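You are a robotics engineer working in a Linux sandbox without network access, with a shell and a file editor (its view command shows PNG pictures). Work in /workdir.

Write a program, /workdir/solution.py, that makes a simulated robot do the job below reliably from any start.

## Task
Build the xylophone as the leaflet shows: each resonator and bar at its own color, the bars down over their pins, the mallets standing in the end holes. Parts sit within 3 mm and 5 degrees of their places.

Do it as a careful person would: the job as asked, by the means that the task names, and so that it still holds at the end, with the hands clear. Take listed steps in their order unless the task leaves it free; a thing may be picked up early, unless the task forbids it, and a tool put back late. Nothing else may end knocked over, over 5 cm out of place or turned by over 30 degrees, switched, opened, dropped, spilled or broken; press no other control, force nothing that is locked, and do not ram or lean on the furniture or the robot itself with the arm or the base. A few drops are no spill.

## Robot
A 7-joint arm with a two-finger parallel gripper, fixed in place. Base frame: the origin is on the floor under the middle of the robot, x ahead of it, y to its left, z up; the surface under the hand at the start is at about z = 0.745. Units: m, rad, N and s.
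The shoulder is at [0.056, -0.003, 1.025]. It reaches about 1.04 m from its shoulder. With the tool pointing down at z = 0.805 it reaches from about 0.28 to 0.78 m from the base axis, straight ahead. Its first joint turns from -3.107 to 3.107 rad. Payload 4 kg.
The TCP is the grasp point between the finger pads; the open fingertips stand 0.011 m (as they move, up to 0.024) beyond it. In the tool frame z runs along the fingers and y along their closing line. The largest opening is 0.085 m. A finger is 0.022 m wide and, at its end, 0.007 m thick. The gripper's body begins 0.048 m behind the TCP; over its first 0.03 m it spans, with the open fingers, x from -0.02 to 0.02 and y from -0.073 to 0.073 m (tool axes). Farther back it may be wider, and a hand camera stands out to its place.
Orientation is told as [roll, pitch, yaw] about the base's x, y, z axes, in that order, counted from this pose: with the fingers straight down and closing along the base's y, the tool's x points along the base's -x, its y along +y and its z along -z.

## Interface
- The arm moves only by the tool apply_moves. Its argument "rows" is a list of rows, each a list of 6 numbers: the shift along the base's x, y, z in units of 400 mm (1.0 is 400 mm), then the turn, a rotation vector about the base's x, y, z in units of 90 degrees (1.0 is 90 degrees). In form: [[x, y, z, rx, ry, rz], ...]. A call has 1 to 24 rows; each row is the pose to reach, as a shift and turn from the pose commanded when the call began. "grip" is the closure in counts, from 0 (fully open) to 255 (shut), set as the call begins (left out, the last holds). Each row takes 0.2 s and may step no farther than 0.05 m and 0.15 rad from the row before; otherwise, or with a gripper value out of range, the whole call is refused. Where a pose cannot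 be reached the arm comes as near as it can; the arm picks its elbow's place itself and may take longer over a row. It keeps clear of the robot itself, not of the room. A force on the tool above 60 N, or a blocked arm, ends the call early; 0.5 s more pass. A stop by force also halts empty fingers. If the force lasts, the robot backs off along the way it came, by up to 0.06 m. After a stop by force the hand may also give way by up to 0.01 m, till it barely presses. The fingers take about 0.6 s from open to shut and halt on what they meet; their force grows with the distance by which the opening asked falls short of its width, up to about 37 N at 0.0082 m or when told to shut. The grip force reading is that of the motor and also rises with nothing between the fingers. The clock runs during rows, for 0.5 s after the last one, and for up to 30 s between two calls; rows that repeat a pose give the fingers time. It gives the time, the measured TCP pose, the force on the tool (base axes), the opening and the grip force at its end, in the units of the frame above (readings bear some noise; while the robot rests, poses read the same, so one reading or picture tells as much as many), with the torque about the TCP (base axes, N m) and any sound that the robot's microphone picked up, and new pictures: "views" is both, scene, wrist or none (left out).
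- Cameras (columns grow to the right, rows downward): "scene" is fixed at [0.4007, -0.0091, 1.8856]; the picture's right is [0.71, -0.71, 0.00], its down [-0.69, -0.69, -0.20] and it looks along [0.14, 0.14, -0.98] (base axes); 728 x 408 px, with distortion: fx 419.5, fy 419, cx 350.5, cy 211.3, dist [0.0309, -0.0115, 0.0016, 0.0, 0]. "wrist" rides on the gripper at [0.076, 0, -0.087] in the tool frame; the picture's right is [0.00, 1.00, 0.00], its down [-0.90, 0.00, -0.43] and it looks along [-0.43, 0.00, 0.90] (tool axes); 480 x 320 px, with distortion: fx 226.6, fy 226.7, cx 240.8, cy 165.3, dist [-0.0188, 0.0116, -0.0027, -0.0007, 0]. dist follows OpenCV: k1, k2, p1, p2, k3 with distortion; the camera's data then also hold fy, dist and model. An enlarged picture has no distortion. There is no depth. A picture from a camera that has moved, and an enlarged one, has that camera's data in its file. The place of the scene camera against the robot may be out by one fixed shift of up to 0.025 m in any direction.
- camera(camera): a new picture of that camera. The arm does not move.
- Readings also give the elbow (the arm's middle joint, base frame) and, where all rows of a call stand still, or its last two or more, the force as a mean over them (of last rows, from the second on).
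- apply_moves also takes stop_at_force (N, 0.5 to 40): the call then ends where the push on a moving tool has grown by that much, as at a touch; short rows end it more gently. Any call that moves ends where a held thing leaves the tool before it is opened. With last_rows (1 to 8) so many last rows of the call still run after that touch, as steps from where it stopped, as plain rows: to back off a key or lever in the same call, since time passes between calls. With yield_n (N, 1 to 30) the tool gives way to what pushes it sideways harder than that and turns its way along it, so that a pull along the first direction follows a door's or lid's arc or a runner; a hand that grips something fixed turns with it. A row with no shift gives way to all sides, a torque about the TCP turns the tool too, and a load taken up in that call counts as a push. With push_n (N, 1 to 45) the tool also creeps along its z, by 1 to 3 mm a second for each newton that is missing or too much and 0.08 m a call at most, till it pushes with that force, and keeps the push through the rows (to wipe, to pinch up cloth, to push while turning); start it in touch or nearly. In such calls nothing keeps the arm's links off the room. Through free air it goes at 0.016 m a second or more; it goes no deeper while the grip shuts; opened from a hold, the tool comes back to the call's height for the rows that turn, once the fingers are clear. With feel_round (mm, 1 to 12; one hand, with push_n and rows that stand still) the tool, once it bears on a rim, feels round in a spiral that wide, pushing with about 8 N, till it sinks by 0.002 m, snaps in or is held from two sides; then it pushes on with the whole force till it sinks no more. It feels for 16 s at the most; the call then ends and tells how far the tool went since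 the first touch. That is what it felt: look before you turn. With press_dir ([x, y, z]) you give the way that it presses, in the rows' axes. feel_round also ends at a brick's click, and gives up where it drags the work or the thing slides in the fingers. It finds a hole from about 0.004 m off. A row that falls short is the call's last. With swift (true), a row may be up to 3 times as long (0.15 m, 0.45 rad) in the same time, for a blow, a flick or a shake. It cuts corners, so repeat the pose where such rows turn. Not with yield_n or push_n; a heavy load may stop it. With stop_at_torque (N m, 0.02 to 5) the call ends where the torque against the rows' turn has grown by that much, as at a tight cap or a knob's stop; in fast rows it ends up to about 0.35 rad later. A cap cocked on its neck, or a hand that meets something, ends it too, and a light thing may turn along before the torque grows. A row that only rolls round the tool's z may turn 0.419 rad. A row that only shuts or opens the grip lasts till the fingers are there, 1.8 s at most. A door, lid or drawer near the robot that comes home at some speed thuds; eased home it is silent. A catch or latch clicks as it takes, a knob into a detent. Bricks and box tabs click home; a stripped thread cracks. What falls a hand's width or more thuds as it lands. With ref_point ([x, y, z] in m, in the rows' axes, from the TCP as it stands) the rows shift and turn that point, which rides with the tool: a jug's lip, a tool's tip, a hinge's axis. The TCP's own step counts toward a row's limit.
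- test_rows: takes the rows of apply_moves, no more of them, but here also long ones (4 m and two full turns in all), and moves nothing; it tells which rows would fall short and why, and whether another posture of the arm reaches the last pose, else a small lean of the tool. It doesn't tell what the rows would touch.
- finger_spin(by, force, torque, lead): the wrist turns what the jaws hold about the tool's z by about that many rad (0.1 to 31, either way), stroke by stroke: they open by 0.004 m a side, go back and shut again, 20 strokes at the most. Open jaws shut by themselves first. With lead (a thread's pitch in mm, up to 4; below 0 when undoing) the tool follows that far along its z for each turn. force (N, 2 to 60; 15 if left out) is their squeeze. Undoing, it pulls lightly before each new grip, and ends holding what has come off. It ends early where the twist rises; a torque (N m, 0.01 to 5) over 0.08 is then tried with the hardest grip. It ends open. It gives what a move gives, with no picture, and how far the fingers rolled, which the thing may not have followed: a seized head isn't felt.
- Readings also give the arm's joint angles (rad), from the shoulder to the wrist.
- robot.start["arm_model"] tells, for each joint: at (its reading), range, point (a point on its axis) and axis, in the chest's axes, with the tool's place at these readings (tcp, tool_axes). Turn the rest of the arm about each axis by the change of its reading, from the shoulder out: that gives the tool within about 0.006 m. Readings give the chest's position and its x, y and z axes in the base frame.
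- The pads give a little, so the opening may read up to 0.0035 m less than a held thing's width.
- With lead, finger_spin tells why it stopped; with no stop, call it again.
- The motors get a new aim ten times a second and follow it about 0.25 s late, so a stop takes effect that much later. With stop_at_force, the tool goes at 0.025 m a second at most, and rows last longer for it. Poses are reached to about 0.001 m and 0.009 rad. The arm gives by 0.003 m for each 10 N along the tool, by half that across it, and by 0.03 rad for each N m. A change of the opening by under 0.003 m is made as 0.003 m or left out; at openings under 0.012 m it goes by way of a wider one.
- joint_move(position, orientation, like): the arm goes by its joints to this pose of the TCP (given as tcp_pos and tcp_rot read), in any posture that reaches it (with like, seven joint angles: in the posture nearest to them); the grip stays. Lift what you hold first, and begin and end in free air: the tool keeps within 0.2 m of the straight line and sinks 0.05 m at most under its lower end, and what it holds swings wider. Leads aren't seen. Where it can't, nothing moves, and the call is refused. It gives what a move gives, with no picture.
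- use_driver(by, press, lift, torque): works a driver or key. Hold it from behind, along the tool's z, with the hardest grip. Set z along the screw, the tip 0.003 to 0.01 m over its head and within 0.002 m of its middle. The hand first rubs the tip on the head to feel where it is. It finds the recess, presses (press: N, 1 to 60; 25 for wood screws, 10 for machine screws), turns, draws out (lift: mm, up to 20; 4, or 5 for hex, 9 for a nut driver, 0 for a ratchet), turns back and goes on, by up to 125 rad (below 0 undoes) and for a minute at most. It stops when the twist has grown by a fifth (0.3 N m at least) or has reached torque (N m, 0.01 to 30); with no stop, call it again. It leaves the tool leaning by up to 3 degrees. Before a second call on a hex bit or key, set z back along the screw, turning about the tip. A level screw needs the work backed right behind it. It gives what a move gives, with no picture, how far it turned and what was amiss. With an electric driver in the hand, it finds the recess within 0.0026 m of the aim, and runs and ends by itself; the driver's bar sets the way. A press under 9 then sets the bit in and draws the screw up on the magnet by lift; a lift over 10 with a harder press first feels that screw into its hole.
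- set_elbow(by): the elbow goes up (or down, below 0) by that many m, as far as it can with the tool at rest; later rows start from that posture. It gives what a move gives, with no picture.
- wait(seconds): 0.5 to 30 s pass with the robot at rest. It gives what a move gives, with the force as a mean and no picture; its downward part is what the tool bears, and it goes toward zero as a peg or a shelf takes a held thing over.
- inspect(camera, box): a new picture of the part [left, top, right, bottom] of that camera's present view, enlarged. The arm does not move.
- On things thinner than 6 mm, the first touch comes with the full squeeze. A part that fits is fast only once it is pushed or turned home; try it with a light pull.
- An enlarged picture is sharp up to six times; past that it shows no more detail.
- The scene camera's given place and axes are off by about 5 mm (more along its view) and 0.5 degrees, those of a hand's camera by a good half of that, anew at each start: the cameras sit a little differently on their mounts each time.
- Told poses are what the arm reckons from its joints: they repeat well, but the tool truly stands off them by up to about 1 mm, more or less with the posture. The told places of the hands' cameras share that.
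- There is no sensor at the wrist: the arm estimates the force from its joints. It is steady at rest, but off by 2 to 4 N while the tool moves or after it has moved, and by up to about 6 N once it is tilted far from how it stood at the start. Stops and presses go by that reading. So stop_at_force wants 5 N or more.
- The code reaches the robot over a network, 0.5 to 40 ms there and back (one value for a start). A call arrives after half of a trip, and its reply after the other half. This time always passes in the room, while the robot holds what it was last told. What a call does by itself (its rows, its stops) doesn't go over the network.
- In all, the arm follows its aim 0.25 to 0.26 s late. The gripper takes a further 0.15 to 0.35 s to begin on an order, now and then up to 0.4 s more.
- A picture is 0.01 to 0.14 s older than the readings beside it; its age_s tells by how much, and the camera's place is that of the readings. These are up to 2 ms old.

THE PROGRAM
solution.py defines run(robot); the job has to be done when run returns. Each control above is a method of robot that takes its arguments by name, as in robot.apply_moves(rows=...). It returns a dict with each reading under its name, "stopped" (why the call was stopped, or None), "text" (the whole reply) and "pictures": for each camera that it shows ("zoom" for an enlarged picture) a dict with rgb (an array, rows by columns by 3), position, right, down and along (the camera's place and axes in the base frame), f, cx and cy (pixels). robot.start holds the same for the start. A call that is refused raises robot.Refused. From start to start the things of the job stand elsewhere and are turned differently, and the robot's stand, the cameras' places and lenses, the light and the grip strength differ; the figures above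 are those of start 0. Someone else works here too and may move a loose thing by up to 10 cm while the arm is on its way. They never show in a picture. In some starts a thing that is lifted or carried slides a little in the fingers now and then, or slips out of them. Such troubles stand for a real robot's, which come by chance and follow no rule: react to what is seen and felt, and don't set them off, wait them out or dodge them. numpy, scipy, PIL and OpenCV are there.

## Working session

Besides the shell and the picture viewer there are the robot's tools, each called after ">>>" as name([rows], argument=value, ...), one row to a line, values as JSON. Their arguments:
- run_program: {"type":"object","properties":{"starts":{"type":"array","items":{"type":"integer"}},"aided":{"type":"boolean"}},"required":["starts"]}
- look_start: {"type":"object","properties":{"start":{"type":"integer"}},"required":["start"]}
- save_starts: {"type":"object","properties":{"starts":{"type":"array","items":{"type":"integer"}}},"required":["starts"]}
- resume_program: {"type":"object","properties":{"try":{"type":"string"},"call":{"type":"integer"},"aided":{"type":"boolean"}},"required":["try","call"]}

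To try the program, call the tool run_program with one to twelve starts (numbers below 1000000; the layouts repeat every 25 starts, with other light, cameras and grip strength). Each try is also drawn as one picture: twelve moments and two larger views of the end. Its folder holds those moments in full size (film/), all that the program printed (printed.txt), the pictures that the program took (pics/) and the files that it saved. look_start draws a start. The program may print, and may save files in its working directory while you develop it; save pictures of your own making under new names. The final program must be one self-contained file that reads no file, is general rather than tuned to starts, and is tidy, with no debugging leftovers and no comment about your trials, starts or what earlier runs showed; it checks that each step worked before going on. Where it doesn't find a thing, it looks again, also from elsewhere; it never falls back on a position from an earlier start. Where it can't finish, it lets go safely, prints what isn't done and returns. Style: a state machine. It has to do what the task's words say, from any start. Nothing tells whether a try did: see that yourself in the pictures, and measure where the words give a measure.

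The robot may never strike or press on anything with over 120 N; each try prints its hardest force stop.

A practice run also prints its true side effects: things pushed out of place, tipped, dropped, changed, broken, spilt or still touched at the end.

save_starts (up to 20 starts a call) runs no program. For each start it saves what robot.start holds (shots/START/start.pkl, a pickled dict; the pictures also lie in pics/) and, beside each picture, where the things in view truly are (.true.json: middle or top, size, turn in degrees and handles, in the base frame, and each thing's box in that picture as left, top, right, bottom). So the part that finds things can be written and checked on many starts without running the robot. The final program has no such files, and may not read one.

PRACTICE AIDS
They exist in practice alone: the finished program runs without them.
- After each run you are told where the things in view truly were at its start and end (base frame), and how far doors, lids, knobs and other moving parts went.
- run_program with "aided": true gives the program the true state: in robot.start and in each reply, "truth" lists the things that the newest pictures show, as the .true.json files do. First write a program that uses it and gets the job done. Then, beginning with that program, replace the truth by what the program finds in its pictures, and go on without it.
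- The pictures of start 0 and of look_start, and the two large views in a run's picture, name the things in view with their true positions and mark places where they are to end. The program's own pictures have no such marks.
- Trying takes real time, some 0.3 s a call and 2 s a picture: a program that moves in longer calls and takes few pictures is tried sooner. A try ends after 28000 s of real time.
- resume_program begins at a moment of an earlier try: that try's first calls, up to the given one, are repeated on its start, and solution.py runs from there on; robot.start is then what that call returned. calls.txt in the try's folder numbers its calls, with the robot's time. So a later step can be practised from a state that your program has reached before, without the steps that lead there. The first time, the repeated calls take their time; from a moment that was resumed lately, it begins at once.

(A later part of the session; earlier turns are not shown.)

```bash
cd /workdir/dev; cat src/40_parts.py
```

```text
# ================================================================ the parts
TRAY_Z = TABLE_Z + TRAY_HEIGHT
ALL_ROUND = [flat((0, 0, 0), angle) for angle in np.arange(0, 360, 15) * DEG]
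END_FOR_END = [Pose(), flat((0, 0, 0), np.pi)]
ROLLS = [Pose(R=turn(EX, angle * DEG)) for angle in (0, 90, -90, 180)]


@dataclass
class Grip:
    """Where the tool stands in a part's axes; only an exact grip will do to mount the part.

    `slant` is how the part stands to its goal as the fingers open to `release`.
    """
    pose: Pose
    width: float
    opening: float
    release: float
    cost: float
    exact: bool
    slant: Pose

    def putting(self, goal):
        return goal @ self.slant @ self.pose


def pinch(point, width, play, cost, exact=True, beyond=0.0, pitch=0, roll=0, heading=0, slack=None, slant=Pose()):
    """A grip with the fingertips `beyond` a point; the angles are in degrees."""
    R = turn(EX, roll * DEG) @ turn(EY, pitch * DEG) @ down(heading * DEG)
    tcp = np.array(point) + (beyond - tip_depth(width)) * R[:, 2]
    return Grip(Pose(tcp, R), width, width + 2 * play, width + 2 * (slack or play), cost, exact, slant)


SHUT = pinch(0 * EZ, 0, 0, 0)


class Part:
    """A piece of the kit: its shape, how it is found, how it is gripped and where it belongs.

    `pose` is where it was last seen, `seat` its pose in the frame once it is mounted, `tip` the
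    point that meets its place first, `entry` how far it goes down from there and `lodge` how far
    it is then eased against the wall of its hole. `spins` are the turns that leave it the same,
    `rests` the ways it may lie on the table, best first.
    """
    name, note = "", None
    spins, rests, sight, squareness, anchor, lodge = [Pose()], [], 0.26, 0.4 * DEG, 0 * EZ, 0.0

    def __init__(self):
        self.pose = self.seat = None
        self.lost = True
        self.setbacks = self.vain_searches = 0
        self.false_places, self.failed_grips = [], []

    def solids(self, pose=None):
        return [Box((pose or self.pose) @ box.pose, box.half, box.light and not self.seat) for box in self.boxes]

    def surface(self, pose=None, spacing=0.01):
        return np.concatenate([box.surface(spacing) for box in self.solids(pose)])

    @cached_property
    def all_grips(self):
        return sorted(self.grips(), key=lambda grip: grip.cost)

    def corners(self, pose=None, margin=0.0):
        return np.concatenate([box.grown(margin).corners() for box in self.solids(pose)])

    def clue(self, view):
        """How much each pixel looks like the part."""
        return view.paints[self.note]

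    def toppled(self, survey):
        """Guesses for a part that lies level, but on the wrong side."""
        return []

    def fallen(self, survey):
        """Guesses for a part that may lie at any height and slope; `lyings` are its poses about the
        middle of its `outline`."""
        long, wide = self.outline
        poses = [match @ Pose(shift * long * EX, turn(EY, pitch * DEG))
                 for z in np.arange(TABLE_Z + 0.012, DECK_Z + 0.06, 0.008)
                 for match in survey.search([(self.clue, slab_pattern(long, wide))], z, long + 0.014,
                                            np.arange(0, np.pi, 0.005 / long), apart=0.05)
                 for shift, pitch in product((0, -0.1, 0.1, -0.2, 0.2), (0, *range(-63, 64, 6)))]
        poses = [pose for pose in poses if pose.t[2] - long * abs(pose.R[2, 0]) > TABLE_Z]
        core = np.array([(x * long, y * wide, 0) for x in np.linspace(-1, 1, 13) for y in (-0.8, 0, 0.8)])
        chosen = []
        for index in np.argsort(-survey.fill(self.clue, np.array([pose @ core for pose in poses]))) if poses else []:
            if len(chosen) < 12 and all(np.abs(poses[index] @ core - pose @ core).max() > 0.01 for pose in chosen):
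                chosen.append(poses[index])
        return [pose @ lying for pose in chosen for lying in self.lyings]

    def likeness(self, views, pose):
        """How much of its outline has its paint."""
        if self.note is None:
            return 1.0
        masks = [view.covered_by(self.solids(pose)) * view.clear for view in views]
        painted = sum((mask * view.paints[self.note]).sum() for mask, view in zip(masks, views) if mask.any())
        return min(2.5 * painted / max(sum(mask.sum() for mask in masks), 1), 1.0)

    def variants(self, pose):
        """Starts for a fit where the pose is known only roughly."""
        return [pose]

    def vicinity(self, pose):
        """Starts for a fit where the part may be some millimetres off, or more along its length."""
        near = around(pose, 4 * MM) + [pose @ Pose(along * MM * EX) for along in (-9, 9, -15, 15, -21, 21)]
        return [start for other in near for start in self.variants(other)]

    def seatings(self, goal):
        """Starts for a fit where the part should be at its place."""
        return [goal, goal.shifted(4 * MM * EZ)]

    def sits_at_place(self, seat):
        """Whether a pose in the frame's axes is within the tolerance of a place for this part."""
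        for place in self.places():
            off = place.inv @ seat
            shift = off @ self.anchor - self.anchor
            turned = off.tilt if self.spins is ALL_ROUND else min(
                np.linalg.norm(rotvec((off @ spin).R)) for spin in self.spins)
            if np.hypot(*shift[:2]) < 3 * MM and abs(shift[2]) < 4 * MM and turned < 4.5 * DEG:
                return True
        return False

    def seats(self, mounted):
        """The ways to lie at the first of its places that is still free."""
        taken = [part.seat.t for part in mounted if part.name == self.name]
        free = [place for place in self.places() if all(np.linalg.norm(place.t - t) > 0.03 for t in taken)]
        return [free[0] @ spin for spin in self.spins]

    def settled(self, pose, views):
        """The measured pose, put right by what is known of how the part lies."""
        return pose

    def grounded(self, pose):
        """The pose at the exact height of the table or a tray, where the part rests squarely on one."""
        for rest, ground in product(self.rests, (TABLE_Z, TRAY_Z)):
            drop = pose.t[2] - rest.t[2] - ground
            if self.nearness(pose, rest) > np.cos(0.5 * DEG) and abs(drop) < 4 * MM:
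                return pose.shifted(-drop * EZ)
        return pose

    def nearness(self, pose, rest):
        """The cosine of the angle by which a pose is tipped from a rest."""
        return max(pose.R[2] @ spin.R @ rest.R[2] for spin in self.spins)

    def rested(self, pose, ground):
        """The pose, tipped into its nearest rest on level ground."""
        rest = self.rests[self.disorder(pose)]
        up = max((pose.R @ spin.R @ rest.R[2] for spin in self.spins), key=lambda up: up[2])
        return Pose([*pose.t[:2], ground + rest.t[2]], swing(up, EZ) @ pose.R)

    def disorder(self, pose):
        """The index of the rest that is nearest to a pose."""
        return int(np.argmax([self.nearness(pose, rest) for rest in self.rests]))


class Resonator(Part):
    """Its origin is the middle of the open end; z points out of it."""
    HEIGHTS = (0.080, 0.071, 0.063, 0.059, 0.053, 0.047, 0.041, 0.039)
    COLLAR, COLLAR_HEIGHT, BODY, FOOT, BORE = 0.0160, 0.0108, 0.01245, 0.0118, 0.0111
    spins = ALL_ROUND

    def __init__(self, note):
        super().__init__()
        self.note, self.name, self.height = note, f"{COLOURS[note]} resonator", self.HEIGHTS[note]
        self.boxes = [Box.spanning((-0.9 * r, -0.9 * r, -depth), (0.9 * r, 0.9 * r, 0))
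                      for r, depth in ((self.COLLAR, self.COLLAR_HEIGHT), (self.BODY, self.height))]
        self.tip, self.entry = -self.height * EZ, self.height - self.COLLAR_HEIGHT
        self.rests = [Pose(self.height * EZ), Pose((self.height / 2, 0, self.COLLAR), turn(EY, np.pi / 2)),
                      Pose(R=turn(EY, np.pi))]
        self.outline = self.height / 2, 0.0135
        self.lyings = [spin @ self.rests[1].shifted(-self.COLLAR * EZ) for spin in END_FOR_END]

    def edges(self, eye):
        neck, foot = -self.COLLAR_HEIGHT, -self.height
        body = [wall(eye, self.BODY, foot, neck - 2 * MM, 8)]
        collar = [wall(eye, self.COLLAR, neck, 0, 3)]
        steep = unit(eye)[2]
        if steep > 0.25:
            collar.append(Edges.joined([circle(0 * EZ, self.COLLAR, 28),
                                        circle(0 * EZ, self.BORE, 20, hole=True)], one_face=True))
        else:
            collar.append(rim(eye, self.COLLAR, 0, -1, 10))
        if steep < -0.25:
            body.append(circle(foot * EZ, self.BODY, 28))
            collar = [clear_of_disc(piece, eye, self.BODY + 2 * MM, foot) for piece in collar]
        else:
            body.append(rim(eye, self.FOOT, foot, 1, 12))
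            body = [clear_of_disc(piece, eye, self.COLLAR + 1 * MM, neck) for piece in body]
        return Edges.joined(collar + body)

    def guesses(self, survey):
        mouth = [(self.clue, ring_pattern((-1, self.COLLAR))),
                 (lambda view: stands_out(view.value, 21, 0.5),
                  ring_pattern((self.BORE + MM, self.COLLAR - MM), (-1, self.BORE - MM)))]
        foot = [(self.clue, ring_pattern((-1, self.BODY), (self.COLLAR + 2 * MM, self.COLLAR + 7 * MM)))]
        side = [(self.clue, slab_pattern(*self.outline))]
        for ground in (TRAY_Z, TABLE_Z):
            yield from survey.search(mouth, ground + self.height, 0.018)
            for pose in survey.search(foot, ground + self.height, 0.024):
                yield pose @ Pose(-self.height * EZ) @ self.rests[2]
        for pose in survey.search(side, TABLE_Z + 0.018, 0.056, np.arange(0, 180, 10) * DEG):
            yield from (pose.shifted(-2 * MM * EZ) @ lying for lying in self.lyings)

    def leeway(self, pose):
        return leeway(5, 2, 2, 0) if abs(pose.R[2, 2]) > 0.7 else np.r_[[5 * MM] * 3, 6 * DEG, 6 * DEG, 0]

    def settled(self, pose, views):
        axis = pose.R[:, 2]
        if abs(axis[2]) > np.cos(4 * DEG):
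            return Pose(pose.t, self.rests[0 if axis[2] > 0 else 2].R)
        return Pose(pose.t, turn(EZ, bearing(axis)) @ turn(EY, pose.tilt))

    def grips(self):
        collar, body = 2 * self.COLLAR, 2 * self.BODY
        yield pinch(-0.0085 * EZ, collar, 0.006, 0)
        yield pinch(-0.0085 * EZ, collar, 0.003, 1)
        yield pinch(self.tip + 0.015 * EZ, body, 0.007, 1, False, pitch=180)
        for side in (-1, 1):
            yield pinch(-0.006 * EZ, collar, 0.005, 2, pitch=15 * side)
            for (depth, cost), pitch, (play, low) in product(
                    ((max(self.height / 2, 0.023), 1), (self.height - 0.011, 2)), (90, 104, 118, 132), ((7, 7), (3, 4))):
                beyond = min(low * MM, (low + 3 - 11 * abs(np.cos(pitch * DEG))) * MM / np.sin(pitch * DEG))
                yield pinch(-depth * EZ, body, play * MM, cost + (7 - low) + (pitch - 90) / 28, False, beyond, pitch * side)
            for pitch, cost in ((55, 2.5), (45, 3), (65, 3)):
                yield pinch(-0.005 * EZ, collar, 0.006, cost, False, 0.0085, pitch * side)
            for beyond, cost in ((0.006, 4), (0.001, 5)):
                yield pinch(self.tip / 2, self.height, min(0.005, (0.084 - self.height) / 2), cost, False,
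                            beyond, -90, 0, 90 * side)
            for pitch in (125, 135):
                yield pinch(self.tip + 0.011 * EZ, body, 0.007, 2, False, 0.007, pitch * side)

    def places(self):
        return [Pose((NOTE_X[self.note], 0, self.COLLAR_HEIGHT))]


class Slat(Part):
    """A long part with a flat top, gripped across its width."""

    def variants(self, pose):
        return [pose @ Pose(R=turn(EX, roll * DEG)) for roll in (0, -18, 18)]

    def settled(self, pose, views):
        up = pose.R @ pose.R[2].round()
        square = np.abs(pose.R[2]).max() > np.cos(2.5 * DEG)
        return Pose(pose.t, swing(up, EZ) @ pose.R) if square else pose

    def slat_grips(self, block, places, headings):
        """Each place is an offset along the block, its cost and whether it allows an exact grip."""
        bottom, top, width = block.bounds[0][2], block.bounds[1][2], 2 * block.half[1]
        middle = Pose((top + bottom) / 2 * EZ)
        for (offset, cost, exact), pitch, heading in product(places, (0, -15, 15, -30, 30, -45, 45), headings):
            corner, cost = 0.011 * abs(np.sin(pitch * DEG)), cost + (pitch / 15) ** 2
            for height, play, drop, extra in ((2, 3, 0, 0), (2, 2, 0, 0.5), (7.3, 2, 0, 2.3), (7.3, 2, 3, 2.4)):
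                yield pinch((offset, 0, bottom + height * MM + corner), width, play * MM, cost + extra,
                            exact and abs(pitch) <= 30, 0, pitch, 0, heading, 1.3 * MM, Pose(drop * MM * EZ))
            for roll in (-10, 10, -20, 20, -30, 30):
                sine, cosine = abs(np.sin(roll * DEG)), np.cos(roll * DEG)
                lift = (width * sine + (top - bottom) * (cosine - 1)) / 2
                slant = middle @ Pose(lift * EZ, turn(EX, -roll * DEG)) @ middle.inv
                for beyond, extra in ((0.0045 + lift - corner, 0), (0.004 - corner / 2, 2)):
                    yield pinch(middle.t + offset * EX, width * cosine + (top - bottom) * sine, 3 * MM,
                                cost + abs(roll) / 4 + extra, False, beyond, pitch, roll, heading, slant=slant)


class Bar(Slat):
    """Its origin is its middle; x points to the top of its letter and z out of that face."""
    LENGTHS = (0.180, 0.170, 0.160, 0.156, 0.147, 0.139, 0.131, 0.128)
    WIDTH, THICKNESS, HOLE = 0.026, 0.013, 0.0035

    def __init__(self, note):
        super().__init__()
        self.note, self.name = note, f"{COLOURS[note]} bar"
        self.half = np.array([self.LENGTHS[note], self.WIDTH, self.THICKNESS]) / 2
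        self.boxes = [Box(Pose(), self.half, light=True)]
        top = self.half[2] * EZ
        self.tip, self.entry = -top, Rail.PIN_HEIGHT
        on_end = [Pose(R=turn(EY, side * np.pi / 2)) for side in (-1, 1)]
        self.rests = [way.shifted(np.abs(way.R[2]) @ self.half * EZ) for way in ROLLS[:1] + on_end + ROLLS[1:]]
        self.outline, self.lyings = self.half[:2], [Pose(-top / 2), ROLLS[1]]
        self.face = Edges.joined([oblong(top, self.half, (20, 7)),
                                  *(circle(top + side * RAIL_Y * EX, self.HOLE, 10, hole=True)
                                    for side in (-1, 1))], one_face=True)

    def edges(self, eye):
        """The face that shows broadest and its sides; the far border of a mere sliver stands for both."""
        roll = max(ROLLS, key=lambda roll: eye @ roll.R[:, 2] * np.abs(self.half @ roll.R[:, 1]))
        eye, half = eye @ roll.R, np.abs(self.half @ roll.R)
        face = self.face if half[1] > half[2] else oblong(half[2] * EZ, half, (20, 5))
        side = -(unit(eye - face.points) * face.inward).sum(axis=1) * 2 * half[2]
        return Edges.joined([face[(side < 0) | (side > 2.5 * MM)], flanks(eye, half, -half[2], (14, 7))]).placed(roll)

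    def guesses(self, survey):
        top = [(self.clue, slab_pattern(*self.outline))]
        for pose in survey.search(top, TRAY_Z + 0.011, self.half[0] + 0.014, np.arange(0, 180, 3) * DEG,
                                  apart=0.05):
            yield pose.shifted(self.tip)

    def toppled(self, survey):
        edge = [(self.clue, slab_pattern(self.half[0], self.half[2], halo=0.01))]
        for ground in (TABLE_Z, TRAY_Z):
            for pose in survey.search(edge, ground + self.half[1], self.half[0] + 0.014, np.arange(0, 180, 3) * DEG):
                yield pose @ ROLLS[1]

    def leeway(self, pose):
        return np.r_[5 * MM, 5 * MM, 5 * MM, 10 * DEG, 3 * DEG, 3 * DEG]

    def settled(self, pose, views):
        """The letter tells which way round it lies; where a blank face shows, it is on the other."""
        pose = super().settled(pose, views)
        ways = [pose @ roll @ spin for roll in (ROLLS[0], ROLLS[3]) for spin in END_FOR_END]
        return max(ways, key=lambda way: self.letter_match(views, way))

    def letter_match(self, views, pose):
        """How well the letter matches, from 0 to 1; between a letter and a blank where no view shows it."""
        glyph = np.float32([[".+#".index(mark) for mark in row.split()[self.note % 7]]
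                            for row in LETTERS.strip().splitlines()])
        glyph = cv2.GaussianBlur(cv2.resize(np.pad(glyph, 2), None, fx=4, fy=4), (0, 0), 1)
        field = grid_on(pose @ Pose(-self.tip), (0.014, 0.009), 0.25 * MM)
        matches, weights = [], []
        for view in views:
            facing = unit(view.camera.t - pose.t) @ pose.R[:, 2]
            if facing > 0.3 and view.sees(field[::16, ::16]).all():
                patch = np.ascontiguousarray(view.read(view.project(field), view.lab)[::-1, ::-1, 0].T)
                matches.append(np.abs(cv2.matchTemplate(patch, glyph, cv2.TM_CCOEFF_NORMED)).max())
                weights.append(facing / view.pixel_size(pose.t) ** 2)
        return np.average(matches, weights=weights) if matches else 0.7

    def grips(self):
        """It can be taken on any side. Slanting grips at its ends turn it over, by standing it on end."""
        places = [(offset, abs(offset) / 0.015, abs(offset) < 0.03) for offset in (0, -0.025, 0.025, -0.048, 0.048)]
        for roll in ROLLS:
            long, wide, high = half = np.abs(self.half @ roll.R)
            slanting = [pinch((end * (long - 0.025), 0, 2 * MM - high + 0.011 * np.sin(pitch * DEG)), 2 * wide,
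                              play * MM, 6 - play / 4 + (pitch != 45), False, 0, end * pitch, 0, heading)
                        for end, heading, pitch, play in product((-1, 1), (0, 180), (45, 32, 58), (8, 3))]
            for grip in [*self.slat_grips(Box(Pose(), half), places, (0, 180)), *slanting]:
                yield replace(grip, pose=roll @ grip.pose, slant=roll @ grip.slant @ roll.inv,
                              exact=grip.exact and roll is ROLLS[0])

    def places(self):
        return [flat((NOTE_X[self.note], 0, Rail.HEIGHT + self.half[2]), np.pi / 2)]

    def seats(self, mounted):
        """It goes where the pins of the mounted rails stand."""
        front, back = sorted((rail.seat @ (NOTE_X[self.note] * np.sign(rail.seat.R[0, 0]) * EX)
                              for rail in mounted if isinstance(rail, Rail)), key=lambda pin: pin[1])
        return [flat([*(front + back)[:2] / 2, Rail.HEIGHT + self.half[2]], bearing(back - front))]


class Rail(Slat):
    """Its origin is the middle of the felt; x runs along it and z along the pins."""
    HALF, FELT_HALF = (0.1665, 0.008), (0.153, 0.006)
    HEIGHT, FELT, PIN, PIN_HEIGHT, HOLE = 0.016, 0.0025, 0.00175, 0.020, 0.0035
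    name, spins, sight, squareness = "pin rail", END_FOR_END, 0.42, 0.12 * DEG
    tip, entry, rests = -HEIGHT * EZ, DOWEL_HEIGHT, [Pose(HEIGHT * EZ), ROLLS[1].shifted(HALF[1] * EZ)]
    outline, lyings = FELT_HALF, [Pose()]

    def __init__(self):
        super().__init__()
        long, wide = self.HALF
        self.boxes = [Box.spanning((-long, -wide, -self.HEIGHT), (long, wide, 0))]
        self.boxes += [Box.spanning((x - self.PIN, -self.PIN, 0), (x + self.PIN, self.PIN, self.PIN_HEIGHT))
                       for x in NOTE_X]
        self.wood = Box.spanning((-long, -wide, -self.HEIGHT), (long, wide, -self.FELT))
        self.face = oblong(0 * EZ, self.FELT_HALF, (32, 5))
        self.holes = [circle(side * DOWEL_X * EX - self.FELT * EZ, self.HOLE, 8, hole=True) for side in (-1, 1)]

    def edges(self, eye):
        pins = Edges.joined([wall(eye, self.PIN, 3 * MM, self.PIN_HEIGHT - 3 * MM, 3, x * EX) for x in NOTE_X])
        if eye[2] > abs(eye[1]) / 2:
            return Edges.joined([self.face, *self.holes, pins, flanks(eye, self.HALF, -self.HEIGHT, (20, 3))])
        rolled, half = self.wood.pose @ ROLLS[1 if eye[1] < 0 else 2], self.wood.half[[0, 2, 1]]
        side = [oblong(half[2] * EZ, half, (28, 5)), flanks(rolled.inv @ eye, half, -half[2], (14, 3))]
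        return Edges.joined([Edges.joined(side).placed(rolled), pins[~self.wood.hides(eye, pins.points)]])

    def clue(self, view):
        return stands_out(view.value * (1 - view.saturation), 15, 0.3)

    def guesses(self, survey):
        felt = [(self.clue, slab_pattern(*self.outline))]
        return survey.search(felt, TRAY_Z + 0.011, 0.17, np.arange(0, 180, 1.5) * DEG)

    def toppled(self, survey):
        side = [(lambda view: view.dark_brown, slab_pattern(*self.HALF))]
        for ground in (TABLE_Z, TRAY_Z):
            for match in survey.search(side, ground + self.HALF[1], 0.18, np.arange(0, 180, 1.5) * DEG, count=3):
                yield from (match @ roll @ self.wood.pose.inv for roll in ROLLS[1:3])

    def leeway(self, pose):
        return np.r_[6 * MM, 5 * MM, 5 * MM, 10 * DEG, 2 * DEG, 2 * DEG]

    def grips(self):
        """Gripped toward one end, that end stays in the camera's view. On its side, it is taken by two pins."""
        yield from self.slat_grips(self.boxes[0], ((0.076, 0, True), (0, 3, False)), (0,))
        pitch = NOTE_X[1] - NOTE_X[0]
        for x, roll, heading in product(np.arange(-3, 4) * pitch, (45, 58, 70, 90), (-90, 90)):
            point = (x, 0.011 * np.cos(roll * DEG) + 1.5 * MM - self.HALF[1], 0.011 * np.sin(roll * DEG) + 3 * MM)
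            yield pinch(point, pitch + 2 * self.PIN, 5 * MM, 4 + abs(x) / 0.03 + roll / 45, False, 0, 0, -roll, heading)

    def places(self):
        return [Pose((0, side * RAIL_Y, self.HEIGHT)) for side in (1, -1)]


class Mallet(Part):
    """Its origin is the middle of its head; z points away from the shaft."""
    HEAD, SHAFT, LENGTH, CHAMFER = 0.0124, 0.004, 0.180, 0.0025
    name, spins, sight = "mallet", ALL_ROUND, 0.30
    tip, entry, lodge = -LENGTH * EZ, 0.036, 0.003
    anchor = tip + entry / 2 * EZ
    rests = [Pose((LENGTH / 2, 0, HEAD), turn(EY, np.arccos((HEAD - SHAFT) / LENGTH)))]

    def __init__(self):
        super().__init__()
        self.boxes = [Box(Pose(), np.full(3, 0.85 * self.HEAD)),
                      Box.spanning((-self.SHAFT, -self.SHAFT, -self.LENGTH), (self.SHAFT, self.SHAFT, 0))]

    def edges(self, eye):
        facing = Pose(R=swing(EZ, unit(eye)))
        share = self.HEAD / np.linalg.norm(eye)
        head = circle(self.HEAD * share * EZ, self.HEAD * np.sqrt(1 - share ** 2), 32).placed(facing)
        end = (rim(eye, self.SHAFT, self.CHAMFER - self.LENGTH, 1, 10) if unit(eye - self.tip)[2] > 0.9
               else rim(eye, self.SHAFT - self.CHAMFER / 2, -self.LENGTH, 1, 10))
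        shaft = Edges.joined([wall(eye, self.SHAFT, self.CHAMFER - self.LENGTH, -self.HEAD, 18), end])
        aside = np.linalg.norm(np.cross(unit(eye - shaft.points), shaft.points), axis=1)
        return Edges.joined([head, shaft[aside > self.HEAD + 2 * MM]])

    def leanings(self, pose, pivot):
        return [pose] + [pose @ Pose(pivot, turn(level(angle * DEG), lean * DEG)) @ Pose(-pivot)
                         for lean, step in ((1.6, 60), (3.2, 30)) for angle in range(0, 360, step)]

    def variants(self, pose):
        return self.leanings(pose, 0 * EZ) if pose.tilt < 10 * DEG else [pose]

    def seatings(self, goal):
        return self.leanings(goal, self.anchor)

    def clue(self, view):
        return -stands_out(view.value, 61, 0.6)

    def heads(self, survey, z, count):
        spot = ring_pattern((-1, self.HEAD), (self.HEAD + 2 * MM, self.HEAD + 7 * MM))
        return survey.search([(self.clue, spot)], z, 0.022, count=count)

    def guesses(self, survey):
        return self.heads(survey, TRAY_Z + self.LENGTH, 16)

    def fallen(self, survey):
        return [Pose(head.t, swing(EZ, -self.shaft_from(head.t, survey.views)))
                for z in np.arange(TABLE_Z + self.HEAD, DECK_Z + 0.08, 0.012) for head in self.heads(survey, z, 4)]

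    def shaft_from(self, head, views):
        """The direction from a head in which the views show a thin stick most plainly."""
        slopes, headings = np.meshgrid(np.arange(-40, 41, 2.5) * DEG, np.arange(0, 360, 1.5) * DEG)
        ways = np.column_stack([np.cos(slopes.ravel()) * f(headings.ravel()) for f in (np.cos, np.sin)]
                               + [np.sin(slopes.ravel())])
        ways = ways[(head + self.LENGTH * ways)[:, 2] > TABLE_Z - 0.005]
        points = head + ways[:, None] * np.linspace(0.025, 0.97 * self.LENGTH, 12)[:, None]
        score = np.zeros(len(ways))
        for view in views:
            if view.frames(head, 0):
                aside = 1.7 * self.SHAFT * unit(np.cross(ways, view.camera.t - head))[:, None]
                left, middle, right = (view.read(view.project(points + k * aside), view.lab) for k in (-1, 0, 1))
                score += np.minimum(np.minimum(np.linalg.norm(middle - left, axis=2),
                                               np.linalg.norm(middle - right, axis=2)), 10).mean(axis=1)
        return ways[score.argmax()]

    def leeway(self, pose):
        return leeway(5, 4, 3, 0)

    def settled(self, pose, views):
        return Pose(pose.t, swing(EZ, pose.R[:, 2]) if pose.tilt < 30 * DEG
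                    else turn(EZ, bearing(pose.R[:, 2])) @ turn(EY, pose.tilt))

    def grips(self):
        """At the pitches of the exact grips, the camera sees the tip past the head."""
        for pitch, beyond, cost in ((0, 10, 0), (12, 10, 1), (-12, 10, 2), (24, 10, 4), (35, 4, 8), (-57, 6, 9)):
            yield pinch(0 * EZ, 2 * self.HEAD, 0.008, cost, True, beyond * MM, pitch)
        for pitch, heading in product((-90, -80, -100, -70, -110), (0, 180)):
            for (play, beyond), skew in product(((8, 8), (4, 4)), (0, -25, 25, -45, 45)):
                yield pinch(0 * EZ, 2 * self.HEAD, play * MM, 4 - beyond / 4 + abs(skew) / 15, False,
                            beyond * MM, pitch, 0, heading + skew)
            for along in (0.04, 0.08, 0.12, 0.16):
                yield pinch(-along * EZ, 2 * self.SHAFT, 0.005, 3 + along / 0.03, False, 0.003, pitch, 0, heading)

    def places(self):
        return [Pose((side * END_HOLE_X, 0, self.LENGTH - self.entry)) for side in (-1, 1)]
```

```bash
cd /workdir/dev; cat src/50_scene.py src/05_dev.py lib.py res.sh
```

```text
# ================================================================ the scene
TABLE = Box.spanning((-2, -2, 0), (2, 2, TABLE_Z))


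class Scene:
    """What is known of the table: the frame, the parts, and what else stands there."""

    def __init__(self):
        self.frame = None
        self.steps = [[Resonator(n) for n in range(4)], [Resonator(n) for n in range(4, 8)],
                      [Rail(), Rail()], [Bar(n) for n in range(4)], [Bar(n) for n in range(4, 8)],
                      [Mallet(), Mallet()]]
        self.parts = [part for step in self.steps for part in step]
        self.trays, self.racks, self.fixtures = [], [], []
        self.bare = self.bare_index = None

    @property
    def mounted(self):
        return [part for part in self.parts if part.seat]

    @property
    def loose(self):
        return [part for part in self.parts if not part.seat]

    @property
    def step(self):
        """The parts of the leaflet's first step that is not done."""
        return next((step for step in self.steps if not all(part.seat for part in step)), [])

    def set_frame(self, pose):
        self.frame = pose
        for part in self.mounted:
            part.pose = pose @ part.seat

    def frame_box(self):
        long, wide = FRAME_HALF
        return Box.spanning((-long, -wide, -DECK_HEIGHT), (long, wide, 0)).placed(self.frame)

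    def obstacles(self, *without):
        return [TABLE, self.frame_box(), *self.trays, *self.racks, *self.fixtures,
                *(box for part in self.parts if part.pose and part not in without for box in part.solids())]

    def neighbours(self, part):
        """The loose parts close to a part, the nearest first."""
        body = part.surface()
        gaps = {other: clearance(body, other.solids(), enough=0.06)
                for other in self.loose if other is not part and not other.lost}
        return sorted((other for other in gaps if gaps[other] < 0.06), key=gaps.get)

    def room_at(self, points):
        """How far the bare table reaches around each point."""
        return self.bare[self.bare_index.query(points[:, :2])[1], 2]

    @property
    def bars(self):
        return [part for part in self.mounted if isinstance(part, Bar)]

    def frame_edges(self, kinds):
        """The deck's edges, and the top faces of the mounted parts of some kinds."""
        faces = [part.face.placed(part.seat) for part in self.mounted if isinstance(part, kinds)]
        return Edges.joined([deck_edges(set(range(8)) - {bar.note for bar in self.bars}), *faces])

    def screens(self, without):
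        """What may hide a part."""
        solids = [box for part in self.parts if not part.lost and part is not without for box in part.solids()]
        return [self.frame_box().grown(-1.5 * MM), *(box.grown(-0.3 * MM) for box in solids)]

    def fit_frame(self, view, starts, sigma, kinds=Rail):
        edges, eye = self.frame_edges(kinds), starts[0].inv @ view.camera.t
        for part in self.mounted:
            for box in part.solids(part.seat):
                edges = edges[~box.grown(-0.3 * MM).hides(eye, edges.points)]
        screens = [box for part in self.loose if part.pose and not part.lost for box in part.solids()]
        return best_fit([view], lambda _: edges, starts, sigma, 3 * MM, screens, enough=0.75)

    def confirm(self, views, part):
        """Measures a part anew as far as the views show it; it is lost where they show it gone."""
        found = best_fit(views, part.edges, part.seatings(part.pose), part.leeway(part.pose) / 2, 3 * MM,
                         self.screens(part), enough=0.6)
        if found.count > 40 and found.support < 0.45 or part.seat and found.count > 40 and not part.sits_at_place(self.frame.inv @ found.pose): log("  doubt", part.name, found.support, found.count, part.pose.inv @ found.pose)  #D
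        if found.count > 40 and any(view.frames(part.corners(), 5).all() for view in views):
            if found.support < 0.4 or part.seat and not part.sits_at_place(self.frame.inv @ found.pose):
                part.lost, part.seat = True, None
            elif found.support > 0.6 and not part.seat:
                part.pose = part.settled(found.pose, [])

    def search(self, survey, part):
        """Looks for a lost part in a survey: where it would stand, then where it may have fallen."""
        shape = part.edges(np.array([0.1, 0.1, 0.4])).points
        kin = [other for other in self.parts if not other.lost and other.note == part.note]
        taken = [box.grown(3 * MM) for other in kin for box in other.solids()]
        solid = [TABLE, self.frame_box(), *self.trays, *(box for other in kin for box in other.solids())]

        def merit(found):
            doubts = sum(np.linalg.norm(found.pose.t - place) < 0.01 for place in part.false_places)
            doubts += max(np.linalg.norm(found.pose.t - SHOULDER) - REACH[1] - WRIST_TO_TCP + 0.08, 0) / 0.02
            if not part.sits_at_place(self.frame.inv @ found.pose):
                points = found.pose @ shape
                doubts += 20 * np.mean(np.min([box.distance(points) for box in solid], axis=0) < -3.5 * MM)
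            return (found.support * part.likeness(survey.views, found.pose) * 0.8 ** doubts
                    * min(found.count / (1.5 * len(shape)), 1))

        def fits(starts):
            return [fit(survey.views, part.edges, start, part.leeway(start), 4 * MM, [self.frame_box().grown(-2 * MM)])
                    for start in starts]

        def likely(guesses):
            starts = [guess for guess in guesses if part.likeness(survey.views, guess) > 0.2]
            ranked = sorted(zip(fits(starts), starts), key=lambda pair: -merit(pair[0]))
            return [other for first, start in ranked[:6] for other in [first, *fits(part.variants(start)[1:])]]

        found = likely([*part.guesses(survey)] + [part.pose] * bool(part.pose))
        if max(map(merit, found), default=0) < 0.65:
            found += likely(part.toppled(survey))
        if (part.setbacks or part.pose or part.vain_searches) and max(map(merit, found), default=0) < 0.65:
            found += likely(part.fallen(survey) + part.fallen(survey.with_only(taken)))
        best = max(found, key=merit, default=None)
        if best and best.support < 0.6:
            best = max([best, *fits(part.vicinity(best.pose))], key=merit)
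        log("  search", part.name, best and (round(best.support, 2), best.count, round(merit(best), 2), best.pose))  #D
        part.vain_searches += 1
        if best and merit(best) > max(0.5 - 0.07 * part.vain_searches, 0.15):
            part.pose, part.lost, part.vain_searches = part.settled(best.pose, survey.views), False, 0
            survey.pass_over([box.grown(3 * MM) for box in part.solids()])

    def revise(self, survey):
        """Sees whether the loose parts are still where they were, and searches for the others."""
        for part in self.loose:
            if not part.lost:
                self.confirm(survey.views, part)
        survey.pass_over([box.grown(3 * MM) for part in self.parts if not part.lost for box in part.solids()])
        for kind, part in product((Bar, Rail, Mallet, Resonator), self.parts):
            if part.lost and isinstance(part, kind):
                self.search(survey, part)

    def take_in(self, views):
        """Finds the fixtures and all loose parts in views of the whole table."""
        survey = Survey(views, self.frame @ Pose((0, 0.02, 0)), (0.62, 0.40), [self.frame_box()])
        self.read_table(survey)
        self.revise(survey)
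        self.racks = self.racks or self.find_racks()
        for part in self.loose:
            if isinstance(part, Mallet) and not part.lost and part.pose.tilt < 10 * DEG:
                self.fixtures.append(Box(Pose(part.pose @ part.tip, self.frame.R), np.array([0.03, 0.02, 0.033])))

    def find_racks(self):
        """The rack, known by the resonators that stand in the pattern of its holes."""
        feet = [part.pose @ part.tip for part in self.loose if isinstance(part, Resonator) and not part.lost]
        holes = np.array(list(product(np.arange(4) - 1.5, (-0.5, 0.5), [0]))) * (*RACK_PITCH, 0)
        for tray, foot, hole in product(self.trays, feet, holes):
            rack = Pose(np.r_[foot[:2], TRAY_Z], tray.pose.R) @ Pose(-hole)
            if np.sum(cKDTree(feet).query(rack @ holes)[0] < 0.008) > 6:
                return [Box(rack, np.r_[RACK_HALF, RACK_HEIGHT])]
        return []

    def read_table(self, survey):
        """Finds the trays, the leaflet and the bare table by their colours."""
        def leaflet(x, y):
            foot = np.abs(x) < LEAFLET_HALF
            return contrast(foot & (np.abs(y - 0.01) < 0.01), foot & (np.abs(y + 0.012) < 0.012))

        def tray(x, y):
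            return np.maximum(np.abs(x) - TRAY_HALF[0], np.abs(y) - TRAY_HALF[1])

        clues = [(lambda view: view.grey(0.17, 0.55), lambda x, y: contrast(tray(x, y) < 0)),
                 (lambda view: view.wooden,
                  lambda x, y: contrast(np.abs(tray(x, y) - 0.008) < 0.006, np.abs(tray(x, y) + 0.008) < 0.006))]
        lining = oblong(0 * EZ, TRAY_HALF, (30, 20))
        trays = [fit(survey.views, lambda eye: lining, pose, leeway(5, 0, 0, 2), 4 * MM).pose
                 for pose in survey.search(clues, TRAY_Z, 0.22, np.arange(0, 180, 2) * DEG, apart=0.2)]
        self.trays = [Box(pose.shifted(-TRAY_HEIGHT * EZ), np.r_[np.add(TRAY_HALF, 3 * MM), TRAY_HEIGHT])
                      for pose in trays]
        self.fixtures = []
        behind = Survey(survey.views, self.frame @ Pose((0, 0.26, 0)), (0.62, 0.17))
        for foot in behind.search([(lambda view: view.grey(0.5, 1.03), leaflet)], TABLE_Z, 0.22,
                                  np.arange(-50, 51, 2) * DEG, count=1):
            sheet = Box.spanning((-LEAFLET_HALF - 0.02, 0, -0.02), (LEAFLET_HALF + 0.02, 0.1, LEAFLET_HEIGHT))
            self.fixtures.append(sheet.placed(foot @ Pose(R=turn(EX, -LEAFLET_LEAN))))
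        bare = np.uint8(survey.plan(lambda view: view.wooden, TABLE_Z) > 0.45)
        room = cv2.distanceTransform(bare, cv2.DIST_L2, 5) * survey.STEP
        self.bare = np.dstack([survey.grid[..., :2], room])[::5, ::5].reshape(-1, 3)
        self.bare_index = cKDTree(self.bare[:, :2])
import pickle, time  #D
PICS, RECS = [], []  #D
LOGF = None  #D
def log(*items):  #D
    def text(x):  #D
        if isinstance(x, Pose): return "<%.1f %.1f %.1f y%.1f t%.1f>" % (*x.t * 1e3, x.yaw / DEG, x.tilt / DEG)  #D
        if isinstance(x, tuple): return " ".join(map(text, x))  #D
        if isinstance(x, (float, np.floating)): return "%.2f" % x  #D
        if isinstance(x, np.ndarray): return str(x.round(1).tolist())  #D
        return str(x)  #D
    print(text(items), file=LOGF, flush=True)  #D
SNAPS, RESUME = {}, None  #D
class Counted:  #D
    calls = 0  #D
    def __init__(self, robot):  #D
        self.inner, self.Refused, self.start = robot, robot.Refused, robot.start  #D
        if RESUME: self.start = pickle.load(open(RESUME[0], "rb"))["snaps"]["start"]  #D
        SNAPS["start"] = {k: self.start[k] for k in ("pictures", "arm_model", "tcp_pos", "tcp_rot", "finger_gap", "time_s")}  #D
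    def __getattr__(self, name):  #D
        def call(**k):  #D
            Counted.calls += 1  #D
            return getattr(self.inner, name)(**k)  #D
        return call  #D
def frozen(x):  #D
    if isinstance(x, Pose): return ("Pose", x.t.copy(), x.R.copy())  #D
    if isinstance(x, Box): return ("Box", frozen(x.pose), x.half)  #D
    if isinstance(x, list): return [frozen(i) for i in x]  #D
    return x  #D
def thawed(x):  #D
    if isinstance(x, tuple) and x and isinstance(x[0], str): return Pose(*x[1:]) if x[0] == "Pose" else Box(thawed(x[1]), x[2])  #D
    if isinstance(x, list): return [thawed(i) for i in x]  #D
    return x  #D
def snapshot(b, state):  #D
    if state.name in ("CHOOSE", "LOCATE", "REVIEW", "SEARCH", "SURVEY") and not b.held:  #D
        s = b.scene  #D
        SNAPS[Counted.calls] = dict(state=state.name, part=b.part and s.parts.index(b.part), mount=frozen(b.arm.mount), aim=frozen(b.arm.aim),  #D
            reading={k: v for k, v in b.arm.reading.items() if k != "pictures"}, frame=frozen(s.frame), fixtures=frozen(s.trays + s.fixtures), racks=frozen(s.racks), bare=s.bare,  #D
            parts=[(frozen(p.pose), frozen(p.seat), p.lost) for p in s.parts])  #D
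def thaw_scene(s, d):  #D
    s.frame, s.fixtures, s.bare = thawed(d["frame"]), thawed(d["fixtures"]), d["bare"]  #D
    if s.bare is not None and len(s.bare): s.bare_index = cKDTree(s.bare[:, :2])  #D
    s.racks = thawed(d.get("racks", []))  #D
    s.trays, s.fixtures = s.fixtures[:2], s.fixtures[2:]  #D
    for p, (pose, seat, *more) in zip(s.parts, d["parts"]): p.pose, p.seat = thawed(pose), thawed(seat); p.lost = more[0] if more else pose is None  #D
def resumed(b):  #D
    if RESUME:  #D
        d = pickle.load(open(RESUME[0], "rb"))["snaps"][RESUME[1]]  #D
        Counted.calls = RESUME[1]  #D
        thaw_scene(b.scene, d)  #D
        b.arm.mount, b.arm.aim, b.arm.reading, b.surveys = thawed(d["mount"]), thawed(d["aim"]), d["reading"], 1  #D
        b.part = None if d["part"] is None else b.scene.parts[d["part"]]  #D
        return State[d["state"]]  #D
import pickle,glob,sys,time,os
import numpy as np,cv2
SRC=sorted(glob.glob('/workdir/dev/src/[0-9]*.py'))
for _f in SRC: exec(compile(open(_f).read(),_f,'exec'))
np.set_printoptions(precision=2,suppress=True,linewidth=150)
def mkview(v):
    return View(v,Pose(*v['cam']),Pose(*v['tool']),v.get('gap',.085))
def survey(s,run='010'):
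    d=pickle.load(open(f'/workdir/runs/{run if s else "009"}_start{s}/survey.pkl','rb'))
    return [mkview(v) for v in d['views']],Pose(*d['F']),d['truth']
SETS=[0,2,3,7,12,13,17,18,20,1,6,16,21]
def show(im,f='a'): cv2.imwrite(f'/workdir/pics/{f}.png',np.ascontiguousarray(im[:,:,::-1]))
def tile(ims,n):
    ims=list(ims)
    while len(ims)%n: ims.append(ims[0]*0)
    return np.vstack([np.hstack(ims[i:i+n]) for i in range(0,len(ims),n)])
def overlay(view,pts,k=2,col=(0,255,0),im=None):
    if im is None: im=cv2.resize(view.rgb,None,fx=k,fy=k,interpolation=cv2.INTER_CUBIC)
    for p in view.project(np.atleast_2d(pts)):
        if np.all(np.abs(p)<3000): cv2.circle(im,tuple(np.round(((p+.5)*k-.5)*16).astype(int)),14,col,-1,cv2.LINE_AA,4)
    return im
import json
def rundir(r): return glob.glob(f'/workdir/runs/{r}*')[0] if '_' not in r else f'/workdir/runs/{r}'
class Run:
    def __init__(s,r):
        s.dir=rundir(r); d=pickle.load(open(s.dir+'/dev.pkl','rb')); s.pics,s.recs=d['pics'],d['recs']
        s.files=sorted(glob.glob(s.dir+'/pics/*_zoom.png'),key=lambda f:int(os.path.basename(f).split('_')[0]))[-len(s.pics):]
    def view(s,i):
        f=s.files[i]; P=json.load(open(f[:-4]+'.json')); P['rgb']=cv2.imread(f)[:,:,::-1].copy()
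        cam,tool,gap=s.pics[i]
        return View(P,Pose(*cam),Pose(*tool) if tool else None,gap)
    def rec(s,k):
        name,tag,n,nv,a,b,sup=s.recs[k]
        return partnamed(name),[s.view(i) for i in range(n-nv,n)],Pose(*a),Pose(*b),sup
def partnamed(name): return [p for p in Scene().parts if p.name==name][0]
def showfit(view,part,pose,k=1.5):
    e=part.edges(pose.inv@view.camera.t).placed(pose); e=e[view.sees(e.points)]
    im=cv2.resize(view.rgb,None,fx=k,fy=k,interpolation=cv2.INTER_CUBIC)
    if len(e.points):
        w=max(1e-3/view.pixel_size(pose.t),2); at,n,st=find_edges(view,e,w); miss=((view.project(e.points)-at)*n).sum(1)
        good=(st>.5)&(np.abs(miss)<w/2)
        if good.any(): overlay(view,e.points[good],k,(0,255,0),im)
        if (~good).any(): overlay(view,e.points[~good],k,(0,200,255),im)
    return im
def resid(view,part,pose):
    """mean outward offset (mm) of each run of edge points"""
    E=part.edges(pose.inv@view.camera.t); e=E.placed(pose); ok=view.sees(e.points); e=e[ok];E=E[ok]
    ps=view.pixel_size(pose.t); w=max(1.5e-3/ps,2); at,n,st=find_edges(view,e,w)
    out=((at-view.project(e.points))*n).sum(1)*(view.camera.inv@e.points)[:,2]/view.f*1e3
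    return E,out,st
def tri(*obs):
    A=np.zeros((3,3));b=np.zeros(3)
    for v,p in obs:
        d=unit(v.camera.R@np.r_[(np.array(p)-v.centre)/v.f,1]); M=np.eye(3)-np.outer(d,d); A+=M; b+=M@v.camera.t
    return np.linalg.solve(A,b)
def snap(r,call=None):
    S=pickle.load(open(rundir(r)+'/dev.pkl','rb'))['snaps']; d=S[call or max(k for k in S if k!='start')]
    s=Scene(); thaw_scene(s,d); return s
def ortho(view,pose,half,step=.1e-3):
    g=grid_on(pose,half,step)[::-1]; return view.read(view.project(g),view.rgb)
LOGF=open(os.devnull,'w') if os.environ.get('Q') else None
def views_after(r,call,n):
    R=Run(r); C=[int(l.split()[0]) for l in open(R.dir+'/calls.txt') if 'inspect' in l][-len(R.pics):]
    return [R.view(i) for i,c in enumerate(C) if c>call][:n] if n<0 else [R.view(i) for i in [i for i,c in enumerate(C) if c>call][:n]]
def redo_search(r,call):
    s=snap(r,call); part=next(p for p in s.parts if p.lost and p.pose); V=views_after(r,call,3)
    t=time.time(); s.revise(Survey(V,Pose(np.r_[part.pose.t[:2],TABLE_Z+.04]),(.3,.3),[s.frame_box()])); print(r,call,'took %.1f'%(time.time()-t))
    return s,part,V
def why(s,part,n=8):
    obst=s.obstacles(part); names=['table','frame']+['tray']*len(s.trays)+['fix']*len(s.fixtures)+[p.name for p in s.parts if p.pose and p is not part for b in p.solids()]
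    out=[]
    for i,g in enumerate(part.grips()):
        for sp in part.spins:
            t=part.pose@sp@g.pose
            if not gripping(t): continue
            pts,m=hand_points(round(g.opening/MM)); pts=pts+(tip_depth(g.width)-tip_depth(g.opening))*EZ
            c=[min(clearance(backed_off(t,h)@pts,[b],m) for h in (0,.025,.05)) for b in obst]; j=int(np.argmin(c))
            out.append((round(c[j]/MM,1),names[j],'reach',in_reach(t),in_reach(backed_off(t,HOVER)),'grip',i,'cost %.1f'%g.cost,'lean %.0f'%(180-t.tilt/DEG),'tw %.0f'%(wrist_angles(t)[1]/DEG)))
    for o in sorted(out,key=lambda o:-o[0]+100*(not(o[3] and o[4])))[:n]: print('  ',*o)
#!/bin/bash
# res.sh RUN CALL [extra]
d=$(ls -d /workdir/runs/$1*); echo "RESUME=('$d/dev.pkl',$2)" > /tmp/resume.py; shift; shift
cd /workdir/dev; python3 build.py /tmp/resume.py "$@"; echo $d
```

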